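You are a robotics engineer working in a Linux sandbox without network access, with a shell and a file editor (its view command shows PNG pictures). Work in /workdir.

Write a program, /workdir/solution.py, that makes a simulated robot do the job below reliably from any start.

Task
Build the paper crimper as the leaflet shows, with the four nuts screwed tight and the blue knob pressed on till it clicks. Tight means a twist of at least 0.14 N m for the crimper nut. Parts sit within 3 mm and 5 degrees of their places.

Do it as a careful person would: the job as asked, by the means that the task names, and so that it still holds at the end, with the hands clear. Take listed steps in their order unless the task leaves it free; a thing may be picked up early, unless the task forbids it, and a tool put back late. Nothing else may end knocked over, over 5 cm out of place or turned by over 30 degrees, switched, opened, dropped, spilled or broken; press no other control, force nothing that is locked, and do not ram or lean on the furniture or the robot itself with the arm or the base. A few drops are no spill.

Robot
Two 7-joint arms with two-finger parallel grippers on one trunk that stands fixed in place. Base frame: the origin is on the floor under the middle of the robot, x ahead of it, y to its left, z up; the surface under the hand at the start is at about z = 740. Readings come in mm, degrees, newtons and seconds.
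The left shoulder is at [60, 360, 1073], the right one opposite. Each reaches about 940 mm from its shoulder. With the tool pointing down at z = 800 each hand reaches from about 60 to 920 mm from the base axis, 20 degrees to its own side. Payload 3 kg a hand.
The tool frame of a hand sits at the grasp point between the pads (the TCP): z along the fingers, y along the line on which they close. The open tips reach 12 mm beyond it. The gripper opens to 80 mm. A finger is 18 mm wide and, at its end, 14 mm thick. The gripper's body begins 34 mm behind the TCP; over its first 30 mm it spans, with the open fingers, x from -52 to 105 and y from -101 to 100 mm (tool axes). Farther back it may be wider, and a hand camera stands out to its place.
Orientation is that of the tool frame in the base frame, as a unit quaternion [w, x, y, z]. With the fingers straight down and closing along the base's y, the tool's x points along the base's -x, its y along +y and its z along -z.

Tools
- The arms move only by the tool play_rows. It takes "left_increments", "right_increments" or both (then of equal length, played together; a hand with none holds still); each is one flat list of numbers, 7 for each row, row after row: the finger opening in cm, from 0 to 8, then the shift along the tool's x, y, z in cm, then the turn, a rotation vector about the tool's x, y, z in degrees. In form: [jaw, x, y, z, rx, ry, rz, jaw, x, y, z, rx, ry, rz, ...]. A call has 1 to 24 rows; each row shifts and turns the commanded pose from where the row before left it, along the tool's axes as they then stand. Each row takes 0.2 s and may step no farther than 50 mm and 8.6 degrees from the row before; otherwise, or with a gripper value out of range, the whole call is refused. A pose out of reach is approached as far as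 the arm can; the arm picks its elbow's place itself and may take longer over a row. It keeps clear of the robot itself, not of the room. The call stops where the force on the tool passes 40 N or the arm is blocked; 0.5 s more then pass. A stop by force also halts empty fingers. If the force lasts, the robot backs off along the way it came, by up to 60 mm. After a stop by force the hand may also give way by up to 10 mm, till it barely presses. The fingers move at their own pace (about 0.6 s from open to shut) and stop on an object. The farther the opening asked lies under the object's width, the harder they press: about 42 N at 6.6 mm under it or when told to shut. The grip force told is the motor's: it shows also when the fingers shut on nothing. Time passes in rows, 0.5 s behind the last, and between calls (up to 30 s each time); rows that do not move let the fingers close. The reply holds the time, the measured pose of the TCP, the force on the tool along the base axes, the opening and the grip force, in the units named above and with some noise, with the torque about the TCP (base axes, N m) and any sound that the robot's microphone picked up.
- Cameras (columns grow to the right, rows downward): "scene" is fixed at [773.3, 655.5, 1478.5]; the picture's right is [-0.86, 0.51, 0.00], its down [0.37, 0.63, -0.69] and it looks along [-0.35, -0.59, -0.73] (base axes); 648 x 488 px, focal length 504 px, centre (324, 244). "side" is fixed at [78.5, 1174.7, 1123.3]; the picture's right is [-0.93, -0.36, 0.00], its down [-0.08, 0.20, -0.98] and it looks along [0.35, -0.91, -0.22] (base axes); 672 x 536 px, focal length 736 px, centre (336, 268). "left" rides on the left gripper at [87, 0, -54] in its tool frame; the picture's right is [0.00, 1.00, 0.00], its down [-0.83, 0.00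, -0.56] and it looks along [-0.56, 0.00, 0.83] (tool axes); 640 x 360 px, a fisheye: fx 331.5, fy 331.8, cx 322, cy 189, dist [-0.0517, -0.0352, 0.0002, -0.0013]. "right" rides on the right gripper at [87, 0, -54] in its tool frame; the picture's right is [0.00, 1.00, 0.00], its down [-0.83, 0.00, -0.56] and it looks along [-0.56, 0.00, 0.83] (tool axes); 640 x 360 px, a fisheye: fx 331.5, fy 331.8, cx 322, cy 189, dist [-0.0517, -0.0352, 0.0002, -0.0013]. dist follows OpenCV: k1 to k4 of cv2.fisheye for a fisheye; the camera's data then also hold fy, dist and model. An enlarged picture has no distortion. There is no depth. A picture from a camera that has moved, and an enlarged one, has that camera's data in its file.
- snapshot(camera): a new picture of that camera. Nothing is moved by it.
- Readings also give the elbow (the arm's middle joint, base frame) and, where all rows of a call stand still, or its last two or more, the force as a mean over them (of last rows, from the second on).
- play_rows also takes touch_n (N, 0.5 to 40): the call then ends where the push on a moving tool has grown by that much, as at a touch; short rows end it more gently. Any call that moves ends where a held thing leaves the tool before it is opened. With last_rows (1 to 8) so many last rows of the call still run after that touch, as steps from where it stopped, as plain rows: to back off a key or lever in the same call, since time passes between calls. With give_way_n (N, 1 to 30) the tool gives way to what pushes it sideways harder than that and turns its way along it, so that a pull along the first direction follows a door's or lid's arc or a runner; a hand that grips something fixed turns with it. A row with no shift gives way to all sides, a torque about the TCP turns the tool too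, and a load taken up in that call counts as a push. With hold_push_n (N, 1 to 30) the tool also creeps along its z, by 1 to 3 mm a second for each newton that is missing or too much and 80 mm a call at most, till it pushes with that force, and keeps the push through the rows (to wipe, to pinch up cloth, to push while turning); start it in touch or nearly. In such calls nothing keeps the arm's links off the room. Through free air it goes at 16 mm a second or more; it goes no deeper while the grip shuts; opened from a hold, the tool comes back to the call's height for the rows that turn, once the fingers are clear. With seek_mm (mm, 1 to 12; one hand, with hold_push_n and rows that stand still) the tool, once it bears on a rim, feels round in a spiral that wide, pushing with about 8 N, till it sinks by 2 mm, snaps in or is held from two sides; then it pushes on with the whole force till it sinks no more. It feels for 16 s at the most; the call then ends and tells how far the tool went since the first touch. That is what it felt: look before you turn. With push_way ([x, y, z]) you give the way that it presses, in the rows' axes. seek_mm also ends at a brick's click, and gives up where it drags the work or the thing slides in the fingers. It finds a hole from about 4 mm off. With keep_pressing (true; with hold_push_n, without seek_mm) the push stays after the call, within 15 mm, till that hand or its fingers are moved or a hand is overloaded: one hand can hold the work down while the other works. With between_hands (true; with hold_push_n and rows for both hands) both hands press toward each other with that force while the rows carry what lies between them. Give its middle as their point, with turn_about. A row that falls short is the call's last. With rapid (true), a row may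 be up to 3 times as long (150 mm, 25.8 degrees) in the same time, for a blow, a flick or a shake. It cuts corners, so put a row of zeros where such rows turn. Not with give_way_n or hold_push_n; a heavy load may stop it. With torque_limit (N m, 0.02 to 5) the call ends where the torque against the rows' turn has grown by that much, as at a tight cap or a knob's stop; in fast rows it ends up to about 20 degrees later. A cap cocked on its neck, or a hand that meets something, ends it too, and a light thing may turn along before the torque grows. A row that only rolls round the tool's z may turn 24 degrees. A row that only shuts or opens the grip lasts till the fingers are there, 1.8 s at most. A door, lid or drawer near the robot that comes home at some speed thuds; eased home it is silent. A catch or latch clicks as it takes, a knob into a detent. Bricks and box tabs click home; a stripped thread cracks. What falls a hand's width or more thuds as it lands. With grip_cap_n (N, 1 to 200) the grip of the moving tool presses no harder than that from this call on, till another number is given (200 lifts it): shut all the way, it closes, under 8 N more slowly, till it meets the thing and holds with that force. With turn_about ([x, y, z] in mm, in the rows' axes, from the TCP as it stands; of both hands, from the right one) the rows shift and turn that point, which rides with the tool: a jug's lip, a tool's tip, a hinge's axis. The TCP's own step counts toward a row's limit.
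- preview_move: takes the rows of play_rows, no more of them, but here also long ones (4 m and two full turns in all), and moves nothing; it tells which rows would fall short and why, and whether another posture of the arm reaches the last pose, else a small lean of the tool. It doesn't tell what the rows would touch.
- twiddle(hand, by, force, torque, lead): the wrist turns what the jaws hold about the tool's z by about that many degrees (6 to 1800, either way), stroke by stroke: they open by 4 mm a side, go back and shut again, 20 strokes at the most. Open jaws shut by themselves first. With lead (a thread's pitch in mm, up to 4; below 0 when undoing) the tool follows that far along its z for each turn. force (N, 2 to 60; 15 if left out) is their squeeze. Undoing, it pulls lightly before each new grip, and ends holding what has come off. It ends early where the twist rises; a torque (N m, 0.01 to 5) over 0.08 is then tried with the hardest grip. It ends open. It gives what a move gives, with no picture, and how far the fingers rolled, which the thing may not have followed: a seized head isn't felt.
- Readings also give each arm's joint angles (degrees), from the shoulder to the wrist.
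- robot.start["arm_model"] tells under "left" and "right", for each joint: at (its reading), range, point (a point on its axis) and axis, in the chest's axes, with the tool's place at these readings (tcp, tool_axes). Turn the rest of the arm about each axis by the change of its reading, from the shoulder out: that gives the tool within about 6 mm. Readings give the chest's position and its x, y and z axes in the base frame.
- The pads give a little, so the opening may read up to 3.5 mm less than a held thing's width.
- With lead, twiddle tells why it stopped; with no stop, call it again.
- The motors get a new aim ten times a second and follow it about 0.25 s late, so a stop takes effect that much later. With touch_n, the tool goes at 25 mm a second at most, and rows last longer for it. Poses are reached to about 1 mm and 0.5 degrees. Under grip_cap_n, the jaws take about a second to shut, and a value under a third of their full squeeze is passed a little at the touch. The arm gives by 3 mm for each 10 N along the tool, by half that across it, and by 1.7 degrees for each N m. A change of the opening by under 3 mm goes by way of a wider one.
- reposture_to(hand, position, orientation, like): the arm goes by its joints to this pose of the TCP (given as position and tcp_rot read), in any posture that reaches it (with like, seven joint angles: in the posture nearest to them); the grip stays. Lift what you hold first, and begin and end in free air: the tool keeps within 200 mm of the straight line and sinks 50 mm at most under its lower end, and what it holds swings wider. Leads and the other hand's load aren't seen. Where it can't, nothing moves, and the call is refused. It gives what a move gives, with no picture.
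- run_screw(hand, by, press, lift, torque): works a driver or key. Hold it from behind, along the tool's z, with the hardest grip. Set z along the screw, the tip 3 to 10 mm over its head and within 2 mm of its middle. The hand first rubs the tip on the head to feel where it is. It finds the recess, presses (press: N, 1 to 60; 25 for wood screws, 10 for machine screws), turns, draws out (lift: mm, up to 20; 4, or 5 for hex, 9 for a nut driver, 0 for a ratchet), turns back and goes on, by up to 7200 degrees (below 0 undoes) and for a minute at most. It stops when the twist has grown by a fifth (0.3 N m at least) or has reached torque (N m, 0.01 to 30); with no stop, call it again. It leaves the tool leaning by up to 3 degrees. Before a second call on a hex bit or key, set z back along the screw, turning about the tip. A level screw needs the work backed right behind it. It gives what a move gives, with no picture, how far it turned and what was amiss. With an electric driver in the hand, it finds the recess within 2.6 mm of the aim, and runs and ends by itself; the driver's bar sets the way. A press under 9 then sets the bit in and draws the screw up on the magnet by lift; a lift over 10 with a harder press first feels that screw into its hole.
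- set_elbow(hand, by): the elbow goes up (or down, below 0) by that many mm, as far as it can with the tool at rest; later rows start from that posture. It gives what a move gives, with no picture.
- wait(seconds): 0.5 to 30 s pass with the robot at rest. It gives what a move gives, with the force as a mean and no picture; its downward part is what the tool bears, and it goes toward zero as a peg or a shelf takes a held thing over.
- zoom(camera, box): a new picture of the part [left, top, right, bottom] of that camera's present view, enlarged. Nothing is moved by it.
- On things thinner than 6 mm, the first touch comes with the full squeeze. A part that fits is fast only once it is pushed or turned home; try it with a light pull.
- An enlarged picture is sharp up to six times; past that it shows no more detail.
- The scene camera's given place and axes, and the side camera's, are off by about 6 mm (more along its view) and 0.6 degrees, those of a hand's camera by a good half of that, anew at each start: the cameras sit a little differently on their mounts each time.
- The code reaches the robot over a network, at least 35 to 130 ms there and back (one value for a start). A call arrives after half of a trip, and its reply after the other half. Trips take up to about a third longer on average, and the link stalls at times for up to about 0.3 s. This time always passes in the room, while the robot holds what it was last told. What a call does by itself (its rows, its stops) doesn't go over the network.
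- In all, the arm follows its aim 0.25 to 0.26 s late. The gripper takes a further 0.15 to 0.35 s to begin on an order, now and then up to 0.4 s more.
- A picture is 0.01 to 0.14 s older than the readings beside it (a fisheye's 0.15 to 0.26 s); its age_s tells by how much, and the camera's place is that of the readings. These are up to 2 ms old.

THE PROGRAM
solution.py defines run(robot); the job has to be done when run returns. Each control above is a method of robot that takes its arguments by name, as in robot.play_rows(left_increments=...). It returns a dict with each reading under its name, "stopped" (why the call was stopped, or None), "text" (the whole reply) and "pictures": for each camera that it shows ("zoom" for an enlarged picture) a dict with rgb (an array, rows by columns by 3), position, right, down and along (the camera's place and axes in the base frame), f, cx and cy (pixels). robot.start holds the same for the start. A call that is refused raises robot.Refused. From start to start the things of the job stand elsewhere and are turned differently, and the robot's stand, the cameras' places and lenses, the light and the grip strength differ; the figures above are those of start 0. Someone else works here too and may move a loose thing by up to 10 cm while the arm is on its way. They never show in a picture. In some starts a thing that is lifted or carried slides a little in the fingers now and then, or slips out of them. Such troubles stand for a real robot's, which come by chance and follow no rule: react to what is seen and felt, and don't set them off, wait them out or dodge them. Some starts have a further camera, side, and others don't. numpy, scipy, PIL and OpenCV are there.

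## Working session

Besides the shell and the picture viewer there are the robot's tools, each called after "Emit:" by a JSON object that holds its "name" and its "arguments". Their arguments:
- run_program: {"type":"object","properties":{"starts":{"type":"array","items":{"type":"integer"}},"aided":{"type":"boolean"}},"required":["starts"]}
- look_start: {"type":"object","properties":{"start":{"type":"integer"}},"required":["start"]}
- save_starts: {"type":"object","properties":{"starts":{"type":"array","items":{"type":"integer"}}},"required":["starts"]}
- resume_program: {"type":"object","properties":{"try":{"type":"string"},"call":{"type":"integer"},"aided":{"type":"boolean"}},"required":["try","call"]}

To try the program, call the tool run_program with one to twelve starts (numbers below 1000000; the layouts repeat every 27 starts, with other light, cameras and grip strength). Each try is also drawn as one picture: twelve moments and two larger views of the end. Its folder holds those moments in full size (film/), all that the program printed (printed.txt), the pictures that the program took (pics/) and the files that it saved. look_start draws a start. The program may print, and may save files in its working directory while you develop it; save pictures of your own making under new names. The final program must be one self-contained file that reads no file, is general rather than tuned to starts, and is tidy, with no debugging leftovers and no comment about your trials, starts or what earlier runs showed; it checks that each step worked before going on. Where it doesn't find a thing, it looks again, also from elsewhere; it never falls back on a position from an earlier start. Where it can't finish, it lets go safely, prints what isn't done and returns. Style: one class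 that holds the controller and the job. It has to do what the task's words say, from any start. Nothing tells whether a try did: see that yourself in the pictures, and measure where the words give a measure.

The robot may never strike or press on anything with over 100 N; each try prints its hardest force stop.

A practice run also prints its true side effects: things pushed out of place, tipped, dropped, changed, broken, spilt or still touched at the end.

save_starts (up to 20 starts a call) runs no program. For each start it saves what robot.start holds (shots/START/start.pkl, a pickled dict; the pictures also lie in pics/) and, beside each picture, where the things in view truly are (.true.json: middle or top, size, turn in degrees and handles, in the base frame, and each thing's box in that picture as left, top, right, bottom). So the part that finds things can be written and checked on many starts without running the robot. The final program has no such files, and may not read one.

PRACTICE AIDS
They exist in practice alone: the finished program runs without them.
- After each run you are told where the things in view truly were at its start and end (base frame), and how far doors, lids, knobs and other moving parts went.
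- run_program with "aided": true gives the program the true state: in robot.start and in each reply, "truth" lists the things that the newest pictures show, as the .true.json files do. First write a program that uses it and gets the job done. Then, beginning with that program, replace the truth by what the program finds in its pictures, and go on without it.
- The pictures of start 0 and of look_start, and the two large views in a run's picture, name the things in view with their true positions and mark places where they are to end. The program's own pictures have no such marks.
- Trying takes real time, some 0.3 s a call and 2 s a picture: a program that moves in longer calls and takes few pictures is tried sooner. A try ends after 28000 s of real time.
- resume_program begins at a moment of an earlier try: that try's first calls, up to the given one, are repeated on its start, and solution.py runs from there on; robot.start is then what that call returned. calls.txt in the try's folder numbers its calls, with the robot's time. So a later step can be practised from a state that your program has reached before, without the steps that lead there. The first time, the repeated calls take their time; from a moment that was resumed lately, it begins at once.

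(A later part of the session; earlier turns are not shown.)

Emit:
{"name": "run_program", "arguments": {"starts": [122,108,109,111,116,120,129,110,115,132,123,126]}}

```text
start 122: the program ran to its end; ended at 1620 s after 934 calls; force stops 0; side effects: none; picture: runs/021_start122/film.png
truly, at the start (base frame, mm): lower bearing middle [409.0, 112.0, 761.0], turned 27.0 degrees; lower bearing middle [563.0, -64.0, 761.0], turned -112.0 degrees; drive roller middle [338.0, -278.0, 768.0], turned -177.0 degrees; middle bearing middle [280.0, 93.0, 761.0], turned -62.0 degrees; middle bearing middle [299.0, 305.0, 762.0], turned 75.0 degrees; top roller middle [408.0, -265.0, 768.0], turned -179.0 degrees; bearing cap middle [297.0, 25.0, 757.0], turned -124.0 degrees; bearing cap middle [454.0, 363.0, 748.0], turned 73.0 degrees; crimper nut middle [542.0, 229.0, 756.0], turned -148.0 degrees; crimper nut middle [307.0, 417.0, 747.0], turned 114.0 degrees; crimper nut middle [267.0, 160.0, 747.0], turned 77.0 degrees; crimper nut middle [585.0, 85.0, 756.0], turned -8.0 degrees; winding knob middle [559.0, -261.0, 764.0], turned 164.0 degrees; paper crimper leaflet middle [716.0, -2.0, 873.0], turned -90.0 degrees; crimper base middle [448.0, -30.0, 798.0], turned -90.0 degrees; paper crimper board middle [448.0, -30.0, 755.0], turned -90.0 degrees
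truly, at the end (base frame, mm): lower bearing middle [447.0, 36.0, 775.0], turned 90.0 degrees; lower bearing middle [447.0, -89.0, 775.0], turned 90.0 degrees; drive roller middle [447.0, -39.0, 787.0], turned -178.0 degrees; middle bearing middle [447.0, -89.0, 800.0], turned 90.0 degrees; middle bearing middle [447.0, 35.0, 800.0], turned 90.0 degrees; top roller middle [447.0, -27.0, 814.0], turned -178.0 degrees; bearing cap middle [447.0, -89.0, 822.0], turned 90.0 degrees; bearing cap middle [447.0, 34.0, 822.0], turned -90.0 degrees; crimper nut middle [422.0, 35.0, 838.0], turned 163.0 degrees; crimper nut middle [422.0, -89.0, 838.0], turned -52.0 degrees; crimper nut middle [472.0, -89.0, 838.0], turned -14.0 degrees; crimper nut middle [472.0, 35.0, 838.0], turned -51.0 degrees; winding knob middle [447.0, -128.0, 787.0], turned 0.0 degrees
The paper crimper is built.

start 108: the program ran to its end; ended at 1538 s after 879 calls; force stops 0; side effects: none; picture: runs/021_start108/film.png
truly, at the start (base frame, mm): lower bearing middle [434.0, 193.0, 761.0], turned 70.0 degrees; lower bearing middle [582.0, 190.0, 761.0], turned 96.0 degrees; drive roller middle [438.0, -328.0, 768.0], turned -177.0 degrees; middle bearing middle [436.0, -31.0, 762.0], turned -120.0 degrees; middle bearing middle [365.0, 261.0, 753.0], turned 177.0 degrees; top roller middle [508.0, -315.0, 768.0], turned -179.0 degrees; bearing cap middle [427.0, 81.0, 757.0], turned 93.0 degrees; bearing cap middle [727.0, 335.0, 748.0], turned 130.0 degrees; crimper nut middle [658.0, 211.0, 756.0], turned -2.0 degrees; crimper nut middle [427.0, 311.0, 750.0], turned 7.0 degrees; crimper nut middle [549.0, 46.0, 756.0], turned -175.0 degrees; crimper nut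 middle [410.0, -94.0, 756.0], turned 179.0 degrees; winding knob middle [637.0, -202.0, 764.0], turned -59.0 degrees; crimper base middle [548.0, -80.0, 798.0], turned -90.0 degrees; paper crimper board middle [548.0, -80.0, 755.0], turned -90.0 degrees; paper crimper leaflet middle [810.0, -68.0, 873.0], turned -90.0 degrees
truly, at the end (base frame, mm): lower bearing middle [547.0, -141.0, 775.0], turned -90.0 degrees; lower bearing middle [547.0, -18.0, 775.0], turned 90.0 degrees; drive roller middle [547.0, -93.0, 787.0], turned -167.0 degrees; middle bearing middle [547.0, -141.0, 800.0], turned 90.0 degrees; middle bearing middle [547.0, -18.0, 800.0], turned 90.0 degrees; top roller middle [547.0, -80.0, 814.0], turned -179.0 degrees; bearing cap middle [547.0, -142.0, 822.0], turned -89.0 degrees; bearing cap middle [547.0, -18.0, 822.0], turned 90.0 degrees; crimper nut middle [572.0, -18.0, 838.0], turned 20.0 degrees; crimper nut middle [522.0, -142.0, 838.0], turned -67.0 degrees; crimper nut middle [522.0, -18.0, 838.0], turned -158.0 degrees; crimper nut middle [572.0, -142.0, 838.0], turned 144.0 degrees; winding knob middle [547.0, -181.0, 787.0], turned -180.0 degrees
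The paper crimper is built.

start 109: the program ran to its end; ended at 1525 s after 899 calls; force stops 0; side effects: none; picture: runs/021_start109/film.png
truly, at the start (base frame, mm): lower bearing middle [703.0, 328.0, 761.0], turned 113.0 degrees; lower bearing middle [434.0, -52.0, 761.0], turned -84.0 degrees; drive roller middle [438.0, -228.0, 768.0], turned -177.0 degrees; middle bearing middle [670.0, 196.0, 762.0], turned -16.0 degrees; middle bearing middle [448.0, 87.0, 762.0], turned 105.0 degrees; top roller middle [508.0, -215.0, 768.0], turned -179.0 degrees; bearing cap middle [416.0, 211.0, 757.0], turned -61.0 degrees; bearing cap middle [644.0, 467.0, 748.0], turned 97.0 degrees; crimper nut middle [417.0, 440.0, 747.0], turned 99.0 degrees; crimper nut middle [508.0, 341.0, 756.0], turned -135.0 degrees; crimper nut middle [420.0, 319.0, 756.0], turned 175.0 degrees; crimper nut middle [532.0, 419.0, 747.0], turned 79.0 degrees; winding knob middle [638.0, -61.0, 764.0], turned -49.0 degrees; crimper base middle [548.0, 20.0, 798.0], turned -90.0 degrees; paper crimper board middle [548.0, 20.0, 755.0], turned -90.0 degrees; paper crimper leaflet middle [814.0, 33.0, 873.0], turned -90.0 degrees
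truly, at the end (base frame, mm): lower bearing middle [545.0, 84.0, 775.0], turned 91.0 degrees; lower bearing middle [546.0, -41.0, 775.0], turned -90.0 degrees; drive roller middle [545.0, 8.0, 787.0], turned -178.0 degrees; middle bearing middle [545.0, 82.0, 800.0], turned -89.0 degrees; middle bearing middle [545.0, -40.0, 800.0], turned 91.0 degrees; top roller middle [546.0, 21.0, 814.0], turned -179.0 degrees; bearing cap middle [546.0, 82.0, 822.0], turned 91.0 degrees; bearing cap middle [546.0, -41.0, 822.0], turned 91.0 degrees; crimper nut middle [571.0, -41.0, 838.0], turned 22.0 degrees; crimper nut middle [570.0, 83.0, 838.0], turned -174.0 degrees; crimper nut middle [520.0, 83.0, 838.0], turned 77.0 degrees; crimper nut middle [521.0, -41.0, 838.0], turned 83.0 degrees; winding knob middle [546.0, -80.0, 787.0], turned 0.0 degrees
The paper crimper is built.

start 111: the program ran to its end; ended at 1770 s after 1085 calls; force stops 0; side effects: none; picture: runs/021_start111/film.png
truly, at the start (base frame, mm): lower bearing middle [358.0, 397.0, 752.0], turned -32.0 degrees; lower bearing middle [563.0, 60.0, 761.0], turned 142.0 degrees; drive roller middle [338.0, -278.0, 768.0], turned -177.0 degrees; middle bearing middle [256.0, 158.0, 748.0], turned 33.0 degrees; middle bearing middle [499.0, 343.0, 761.0], turned 178.0 degrees; top roller middle [408.0, -265.0, 768.0], turned -179.0 degrees; bearing cap middle [445.0, 413.0, 748.0], turned -21.0 degrees; bearing cap middle [456.0, 206.0, 757.0], turned -127.0 degrees; crimper nut middle [602.0, 336.0, 756.0], turned 74.0 degrees; crimper nut middle [326.0, 46.0, 756.0], turned 79.0 degrees; crimper nut middle [569.0, 210.0, 756.0], turned 135.0 degrees; crimper nut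 middle [341.0, 113.0, 756.0], turned -24.0 degrees; winding knob middle [568.0, -108.0, 764.0], turned -116.0 degrees; paper crimper leaflet middle [716.0, -33.0, 873.0], turned -89.0 degrees; crimper base middle [448.0, -30.0, 798.0], turned -90.0 degrees; paper crimper board middle [448.0, -30.0, 755.0], turned -90.0 degrees
truly, at the end (base frame, mm): lower bearing middle [447.0, -91.0, 775.0], turned 90.0 degrees; lower bearing middle [447.0, 33.0, 775.0], turned 90.0 degrees; drive roller middle [447.0, -42.0, 787.0], turned -164.0 degrees; middle bearing middle [447.0, -91.0, 800.0], turned 90.0 degrees; middle bearing middle [448.0, 32.0, 800.0], turned -90.0 degrees; top roller middle [447.0, -29.0, 814.0], turned -178.0 degrees; bearing cap middle [447.0, -90.0, 822.0], turned -90.0 degrees; bearing cap middle [448.0, 32.0, 822.0], turned -90.0 degrees; crimper nut middle [421.0, -91.0, 838.0], turned -24.0 degrees; crimper nut middle [422.0, 33.0, 838.0], turned 46.0 degrees; crimper nut middle [472.0, 33.0, 838.0], turned 105.0 degrees; crimper nut middle [471.0, -91.0, 838.0], turned -24.0 degrees; winding knob middle [447.0, -130.0, 787.0], turned 180.0 degrees
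The paper crimper is built.

start 116: the program ran to its end; ended at 2336 s after 1573 calls; force stops 0; side effects: none; picture: runs/021_start116/film.png
truly, at the start (base frame, mm): lower bearing middle [539.0, 336.0, 761.0], turned -105.0 degrees; lower bearing middle [515.0, 39.0, 761.0], turned -58.0 degrees; drive roller middle [538.0, -278.0, 768.0], turned -177.0 degrees; middle bearing middle [638.0, 321.0, 762.0], turned 158.0 degrees; middle bearing middle [767.0, 387.0, 753.0], turned 45.0 degrees; top roller middle [608.0, -265.0, 768.0], turned -179.0 degrees; bearing cap middle [515.0, 215.0, 757.0], turned 71.0 degrees; bearing cap middle [785.0, 91.0, 757.0], turned -179.0 degrees; crimper nut middle [516.0, 425.0, 747.0], turned 172.0 degrees; crimper nut middle [556.0, 112.0, 756.0], turned 168.0 degrees; crimper nut middle [654.0, 127.0, 756.0], turned -60.0 degrees; crimper nut middle [801.0, 255.0, 756.0], turned -171.0 degrees; winding knob middle [686.0, -288.0, 764.0], turned 140.0 degrees; crimper base middle [648.0, -30.0, 798.0], turned -90.0 degrees; paper crimper board middle [648.0, -30.0, 755.0], turned -90.0 degrees; paper crimper leaflet middle [908.0, -30.0, 873.0], turned -90.0 degrees
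truly, at the end (base frame, mm): lower bearing middle [646.0, 32.0, 775.0], turned 90.0 degrees; lower bearing middle [646.0, -92.0, 775.0], turned -90.0 degrees; drive roller middle [647.0, -43.0, 787.0], turned -178.0 degrees; middle bearing middle [647.0, 33.0, 800.0], turned -90.0 degrees; middle bearing middle [647.0, -92.0, 800.0], turned 90.0 degrees; top roller middle [647.0, -30.0, 814.0], turned -179.0 degrees; bearing cap middle [647.0, 32.0, 822.0], turned 90.0 degrees; bearing cap middle [647.0, -91.0, 822.0], turned 90.0 degrees; crimper nut middle [671.0, -92.0, 838.0], turned 83.0 degrees; crimper nut middle [622.0, 33.0, 838.0], turned 153.0 degrees; crimper nut middle [672.0, 32.0, 838.0], turned -21.0 degrees; crimper nut middle [621.0, -91.0, 838.0], turned 159.0 degrees; winding knob middle [798.0, -185.0, 770.0], turned -18.0 degrees
Stopped: no knob was found. Not done: knob

start 120: the program ran to its end; ended at 1619 s after 953 calls; force stops 0; side effects: none; picture: runs/021_start120/film.png
truly, at the start (base frame, mm): lower bearing middle [311.0, 286.0, 761.0], turned -112.0 degrees; lower bearing middle [312.0, 385.0, 752.0], turned 139.0 degrees; drive roller middle [338.0, -278.0, 768.0], turned -177.0 degrees; middle bearing middle [622.0, 301.0, 760.0], turned -56.0 degrees; middle bearing middle [407.0, 135.0, 762.0], turned -97.0 degrees; top roller middle [408.0, -265.0, 768.0], turned -179.0 degrees; bearing cap middle [270.0, 171.0, 748.0], turned 14.0 degrees; bearing cap middle [296.0, 50.0, 757.0], turned -4.0 degrees; crimper nut middle [548.0, -24.0, 756.0], turned -177.0 degrees; crimper nut middle [503.0, 211.0, 756.0], turned 142.0 degrees; crimper nut middle [684.0, 246.0, 747.0], turned -46.0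 degrees; crimper nut middle [397.0, 422.0, 747.0], turned 93.0 degrees; winding knob middle [502.0, -285.0, 764.0], turned 16.0 degrees; crimper base middle [448.0, -30.0, 798.0], turned -90.0 degrees; paper crimper board middle [448.0, -30.0, 755.0], turned -90.0 degrees; paper crimper leaflet middle [708.0, -30.0, 873.0], turned -90.0 degrees
truly, at the end (base frame, mm): lower bearing middle [446.0, 33.0, 775.0], turned -90.0 degrees; lower bearing middle [446.0, -92.0, 775.0], turned -90.0 degrees; drive roller middle [446.0, -41.0, 787.0], turned -173.0 degrees; middle bearing middle [447.0, 33.0, 800.0], turned -90.0 degrees; middle bearing middle [446.0, -91.0, 800.0], turned 90.0 degrees; top roller middle [446.0, -29.0, 814.0], turned -124.0 degrees; bearing cap middle [447.0, 32.0, 822.0], turned -90.0 degrees; bearing cap middle [446.0, -91.0, 822.0], turned -90.0 degrees; crimper nut middle [471.0, 32.0, 838.0], turned -112.0 degrees; crimper nut middle [421.0, 32.0, 838.0], turned 96.0 degrees; crimper nut middle [471.0, -92.0, 838.0], turned -111.0 degrees; crimper nut middle [421.0, -92.0, 838.0], turned 147.0 degrees; winding knob middle [446.0, -130.0, 787.0], turned 180.0 degrees
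The paper crimper is built.

start 129: the program ran to its end; ended at 1653 s after 933 calls; force stops 0; side effects: none; picture: runs/021_start129/film.png
truly, at the start (base frame, mm): lower bearing middle [511.0, 134.0, 761.0], turned -8.0 degrees; lower bearing middle [475.0, 39.0, 761.0], turned 115.0 degrees; drive roller middle [338.0, -328.0, 768.0], turned -177.0 degrees; middle bearing middle [249.0, 209.0, 748.0], turned -8.0 degrees; middle bearing middle [564.0, 102.0, 762.0], turned -14.0 degrees; top roller middle [408.0, -315.0, 768.0], turned -179.0 degrees; bearing cap middle [396.0, 158.0, 757.0], turned 100.0 degrees; bearing cap middle [497.0, 336.0, 748.0], turned 119.0 degrees; crimper nut middle [360.0, -9.0, 756.0], turned -61.0 degrees; crimper nut middle [566.0, 220.0, 756.0], turned 25.0 degrees; crimper nut middle [542.0, 2.0, 756.0], turned -180.0 degrees; crimper nut middle [521.0, -191.0, 756.0], turned 85.0 degrees; winding knob middle [574.0, -239.0, 764.0], turned 172.0 degrees; paper crimper leaflet middle [708.0, -80.0, 873.0], turned -90.0 degrees; crimper base middle [448.0, -80.0, 798.0], turned -90.0 degrees; paper crimper board middle [448.0, -80.0, 755.0], turned -90.0 degrees
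truly, at the end (base frame, mm): lower bearing middle [448.0, -18.0, 775.0], turned 89.0 degrees; lower bearing middle [447.0, -142.0, 775.0], turned 90.0 degrees; drive roller middle [448.0, -92.0, 787.0], turned -176.0 degrees; middle bearing middle [448.0, -142.0, 800.0], turned 90.0 degrees; middle bearing middle [448.0, -18.0, 800.0], turned -90.0 degrees; top roller middle [448.0, -79.0, 814.0], turned 179.0 degrees; bearing cap middle [448.0, -142.0, 822.0], turned -90.0 degrees; bearing cap middle [448.0, -18.0, 822.0], turned 90.0 degrees; crimper nut middle [472.0, -18.0, 838.0], turned -112.0 degrees; crimper nut middle [422.0, -142.0, 838.0], turned -41.0 degrees; crimper nut middle [422.0, -18.0, 838.0], turned -119.0 degrees; crimper nut middle [472.0, -142.0, 838.0], turned 88.0 degrees; winding knob middle [447.0, -181.0, 787.0], turned 0.0 degrees
The paper crimper is built.

start 110: the program ran to its end; ended at 1840 s after 1030 calls; force stops 0; side effects: none; picture: runs/021_start110/film.png
truly, at the start (base frame, mm): lower bearing middle [586.0, 166.0, 761.0], turned -118.0 degrees; lower bearing middle [440.0, 434.0, 752.0], turned 101.0 degrees; drive roller middle [388.0, -278.0, 768.0], turned -177.0 degrees; middle bearing middle [538.0, 439.0, 753.0], turned -118.0 degrees; middle bearing middle [607.0, 373.0, 753.0], turned -83.0 degrees; top roller middle [458.0, -265.0, 768.0], turned -179.0 degrees; bearing cap middle [370.0, 218.0, 757.0], turned 139.0 degrees; bearing cap middle [450.0, 177.0, 757.0], turned 167.0 degrees; crimper nut middle [500.0, 80.0, 756.0], turned -100.0 degrees; crimper nut middle [736.0, 233.0, 747.0], turned 1.0 degrees; crimper nut middle [628.0, -17.0, 756.0], turned 95.0 degrees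; crimper nut middle [343.0, 27.0, 756.0], turned -137.0 degrees; winding knob middle [415.0, -72.0, 764.0], turned 85.0 degrees; crimper base middle [498.0, -30.0, 798.0], turned -90.0 degrees; paper crimper board middle [498.0, -30.0, 755.0], turned -90.0 degrees; paper crimper leaflet middle [758.0, -30.0, 873.0], turned -90.0 degrees
truly, at the end (base frame, mm): lower bearing middle [495.0, 31.0, 775.0], turned -91.0 degrees; lower bearing middle [494.0, -93.0, 775.0], turned -91.0 degrees; drive roller middle [494.0, -43.0, 787.0], turned -168.0 degrees; middle bearing middle [494.0, -93.0, 800.0], turned 89.0 degrees; middle bearing middle [495.0, 31.0, 800.0], turned -91.0 degrees; top roller middle [495.0, -30.0, 814.0], turned 179.0 degrees; bearing cap middle [494.0, -93.0, 822.0], turned 89.0 degrees; bearing cap middle [495.0, 31.0, 822.0], turned -91.0 degrees; crimper nut middle [469.0, -93.0, 838.0], turned -85.0 degrees; crimper nut middle [521.0, 31.0, 838.0], turned -38.0 degrees; crimper nut middle [471.0, 31.0, 838.0], turned 160.0 degrees; crimper nut middle [519.0, -93.0, 838.0], turned -113.0 degrees; winding knob middle [493.0, -132.0, 787.0], turned -1.0 degrees
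The paper crimper is built.

start 115: the program ran to its end; ended at 1703 s after 989 calls; force stops 0; side effects: none; picture: runs/021_start115/film.png
truly, at the start (base frame, mm): lower bearing middle [445.0, 127.0, 761.0], turned -61.0 degrees; lower bearing middle [317.0, -106.0, 761.0], turned 64.0 degrees; drive roller middle [338.0, -278.0, 768.0], turned -177.0 degrees; middle bearing middle [384.0, 257.0, 762.0], turned -77.0 degrees; middle bearing middle [309.0, 178.0, 762.0], turned 23.0 degrees; top roller middle [408.0, -265.0, 768.0], turned -179.0 degrees; bearing cap middle [314.0, 10.0, 757.0], turned -109.0 degrees; bearing cap middle [537.0, 67.0, 757.0], turned -153.0 degrees; crimper nut middle [514.0, 412.0, 747.0], turned 83.0 degrees; crimper nut middle [266.0, 87.0, 747.0], turned -103.0 degrees; crimper nut middle [383.0, 349.0, 750.0], turned -122.0 degrees; crimper nut middle [466.0, -150.0, 756.0], turned 99.0 degrees; winding knob middle [557.0, -17.0, 764.0], turned 166.0 degrees; paper crimper leaflet middle [716.0, -51.0, 873.0], turned -88.0 degrees; crimper base middle [448.0, -30.0, 798.0], turned -90.0 degrees; paper crimper board middle [448.0, -30.0, 755.0], turned -90.0 degrees
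truly, at the end (base frame, mm): lower bearing middle [447.0, -91.0, 775.0], turned -91.0 degrees; lower bearing middle [448.0, 32.0, 775.0], turned 90.0 degrees; drive roller middle [447.0, -42.0, 787.0], turned -139.0 degrees; middle bearing middle [447.0, -92.0, 800.0], turned -91.0 degrees; middle bearing middle [448.0, 32.0, 800.0], turned 89.0 degrees; top roller middle [448.0, -30.0, 814.0], turned -160.0 degrees; bearing cap middle [447.0, -92.0, 822.0], turned 89.0 degrees; bearing cap middle [448.0, 32.0, 822.0], turned -91.0 degrees; crimper nut middle [421.0, -92.0, 838.0], turned 108.0 degrees; crimper nut middle [423.0, 32.0, 838.0], turned -161.0 degrees; crimper nut middle [471.0, -92.0, 838.0], turned 37.0 degrees; crimper nut middle [473.0, 32.0, 838.0], turned 103.0 degrees; winding knob middle [446.0, -130.0, 787.0], turned 179.0 degrees
The paper crimper is built.

start 132: the program ran to its end; ended at 1746 s after 1064 calls; force stops 0; side effects: none; picture: runs/021_start132/film.png
truly, at the start (base frame, mm): lower bearing middle [605.0, 184.0, 761.0], turned -18.0 degrees; lower bearing middle [556.0, 51.0, 761.0], turned 80.0 degrees; drive roller middle [388.0, -378.0, 768.0], turned -177.0 degrees; middle bearing middle [456.0, 15.0, 762.0], turned 123.0 degrees; middle bearing middle [668.0, 299.0, 753.0], turned 128.0 degrees; top roller middle [458.0, -365.0, 768.0], turned -179.0 degrees; bearing cap middle [334.0, 137.0, 756.0], turned -42.0 degrees; bearing cap middle [441.0, 140.0, 757.0], turned -132.0 degrees; crimper nut middle [516.0, 252.0, 747.0], turned 71.0 degrees; crimper nut middle [376.0, -20.0, 756.0], turned 145.0 degrees; crimper nut middle [512.0, 316.0, 747.0], turned 164.0 degrees; crimper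 nut middle [625.0, 26.0, 756.0], turned -87.0 degrees; winding knob middle [407.0, -154.0, 764.0], turned -16.0 degrees; paper crimper leaflet middle [760.0, -121.0, 873.0], turned -89.0 degrees; crimper base middle [498.0, -130.0, 798.0], turned -90.0 degrees; paper crimper board middle [498.0, -130.0, 755.0], turned -90.0 degrees
truly, at the end (base frame, mm): lower bearing middle [497.0, -67.0, 775.0], turned 89.0 degrees; lower bearing middle [495.0, -191.0, 775.0], turned 89.0 degrees; drive roller middle [496.0, -142.0, 787.0], turned -180.0 degrees; middle bearing middle [498.0, -68.0, 800.0], turned 89.0 degrees; middle bearing middle [495.0, -192.0, 800.0], turned -91.0 degrees; top roller middle [497.0, -130.0, 814.0], turned -179.0 degrees; bearing cap middle [498.0, -68.0, 822.0], turned -91.0 degrees; bearing cap middle [495.0, -191.0, 822.0], turned 89.0 degrees; crimper nut middle [472.0, -67.0, 838.0], turned -39.0 degrees; crimper nut middle [522.0, -68.0, 838.0], turned 158.0 degrees; crimper nut middle [470.0, -191.0, 838.0], turned 38.0 degrees; crimper nut middle [520.0, -192.0, 838.0], turned -11.0 degrees; winding knob middle [495.0, -231.0, 787.0], turned 179.0 degrees; crimper base middle [496.0, -130.0, 798.0], turned -91.0 degrees; paper crimper board middle [498.0, -129.0, 755.0], turned -90.0 degrees
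The paper crimper is built.

start 123: the program ran to its end; ended at 1647 s after 951 calls; force stops 0; side effects: none; picture: runs/021_start123/film.png
truly, at the start (base frame, mm): lower bearing middle [263.0, 16.0, 752.0], turned 177.0 degrees; lower bearing middle [599.0, 327.0, 761.0], turned -40.0 degrees; drive roller middle [338.0, -278.0, 768.0], turned -177.0 degrees; middle bearing middle [445.0, 201.0, 762.0], turned 149.0 degrees; middle bearing middle [255.0, 290.0, 748.0], turned 116.0 degrees; top roller middle [408.0, -265.0, 768.0], turned -178.0 degrees; bearing cap middle [584.0, 141.0, 757.0], turned 2.0 degrees; bearing cap middle [462.0, 389.0, 748.0], turned 140.0 degrees; crimper nut middle [537.0, 370.0, 747.0], turned -52.0 degrees; crimper nut middle [328.0, 99.0, 756.0], turned -111.0 degrees; crimper nut middle [357.0, 400.0, 747.0], turned 129.0 degrees; crimper nut middle [535.0, -11.0, 756.0], turned -15.0 degrees; winding knob middle [562.0, -309.0, 764.0], turned -141.0 degrees; paper crimper leaflet middle [715.0, -21.0, 873.0], turned -89.0 degrees; crimper base middle [448.0, -30.0, 798.0], turned -90.0 degrees; paper crimper board middle [448.0, -30.0, 755.0], turned -90.0 degrees
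truly, at the end (base frame, mm): lower bearing middle [444.0, -91.0, 775.0], turned 90.0 degrees; lower bearing middle [445.0, 33.0, 775.0], turned 89.0 degrees; drive roller middle [444.0, -42.0, 787.0], turned -167.0 degrees; middle bearing middle [445.0, 32.0, 800.0], turned -91.0 degrees; middle bearing middle [444.0, -92.0, 800.0], turned 89.0 degrees; top roller middle [445.0, -30.0, 814.0], turned -93.0 degrees; bearing cap middle [445.0, 32.0, 822.0], turned -91.0 degrees; bearing cap middle [444.0, -92.0, 822.0], turned -91.0 degrees; crimper nut middle [421.0, 32.0, 838.0], turned -121.0 degrees; crimper nut middle [469.0, -92.0, 838.0], turned -152.0 degrees; crimper nut middle [419.0, -92.0, 838.0], turned -37.0 degrees; crimper nut middle [470.0, 32.0, 838.0], turned 51.0 degrees; winding knob middle [444.0, -130.0, 787.0], turned -1.0 degrees
The paper crimper is built.

start 126: the program ran to its end; ended at 733 s after 590 calls; force stops 0; side effects: none; picture: runs/021_start126/film.png
truly, at the start (base frame, mm): lower bearing middle [394.0, 133.0, 761.0], turned -98.0 degrees; lower bearing middle [522.0, 377.0, 748.0], turned 47.0 degrees; drive roller middle [388.0, -278.0, 768.0], turned -177.0 degrees; middle bearing middle [602.0, 11.0, 762.0], turned 40.0 degrees; middle bearing middle [638.0, 241.0, 762.0], turned 171.0 degrees; top roller middle [458.0, -265.0, 768.0], turned -179.0 degrees; bearing cap middle [373.0, 260.0, 757.0], turned 119.0 degrees; bearing cap middle [314.0, -26.0, 748.0], turned 47.0 degrees; crimper nut middle [413.0, 27.0, 756.0], turned 92.0 degrees; crimper nut middle [507.0, 190.0, 756.0], turned -37.0 degrees; crimper nut middle [444.0, 238.0, 756.0], turned 126.0 degrees; crimper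 nut middle [703.0, 216.0, 747.0], turned 113.0 degrees; winding knob middle [478.0, 95.0, 764.0], turned 141.0 degrees; paper crimper leaflet middle [758.0, -30.0, 873.0], turned -90.0 degrees; crimper base middle [498.0, -30.0, 798.0], turned -90.0 degrees; paper crimper board middle [498.0, -30.0, 755.0], turned -90.0 degrees
truly, at the end (base frame, mm): lower bearing middle [498.0, -92.0, 775.0], turned 90.0 degrees; lower bearing middle [498.0, 32.0, 775.0], turned 90.0 degrees; drive roller middle [498.0, -42.0, 787.0], turned -179.0 degrees; middle bearing middle [499.0, -92.0, 800.0], turned -90.0 degrees; middle bearing middle [499.0, 33.0, 800.0], turned -90.0 degrees; top roller middle [499.0, -31.0, 814.0], turned 179.0 degrees; bearing cap middle [499.0, -92.0, 822.0], turned 90.0 degrees; bearing cap middle [499.0, 32.0, 827.0], turned -90.0 degrees; crimper nut middle [413.0, 27.0, 756.0], turned 92.0 degrees; crimper nut middle [507.0, 190.0, 756.0], turned -37.0 degrees; crimper nut middle [444.0, 238.0, 756.0], turned 126.0 degrees; crimper nut middle [703.0, 216.0, 747.0], turned 113.0 degrees; winding knob middle [478.0, 95.0, 764.0], turned 141.0 degrees
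Stopped: the bearing cap has not reached its place. Not done: bearing cap, nut, nut, nut, nut, knob
```

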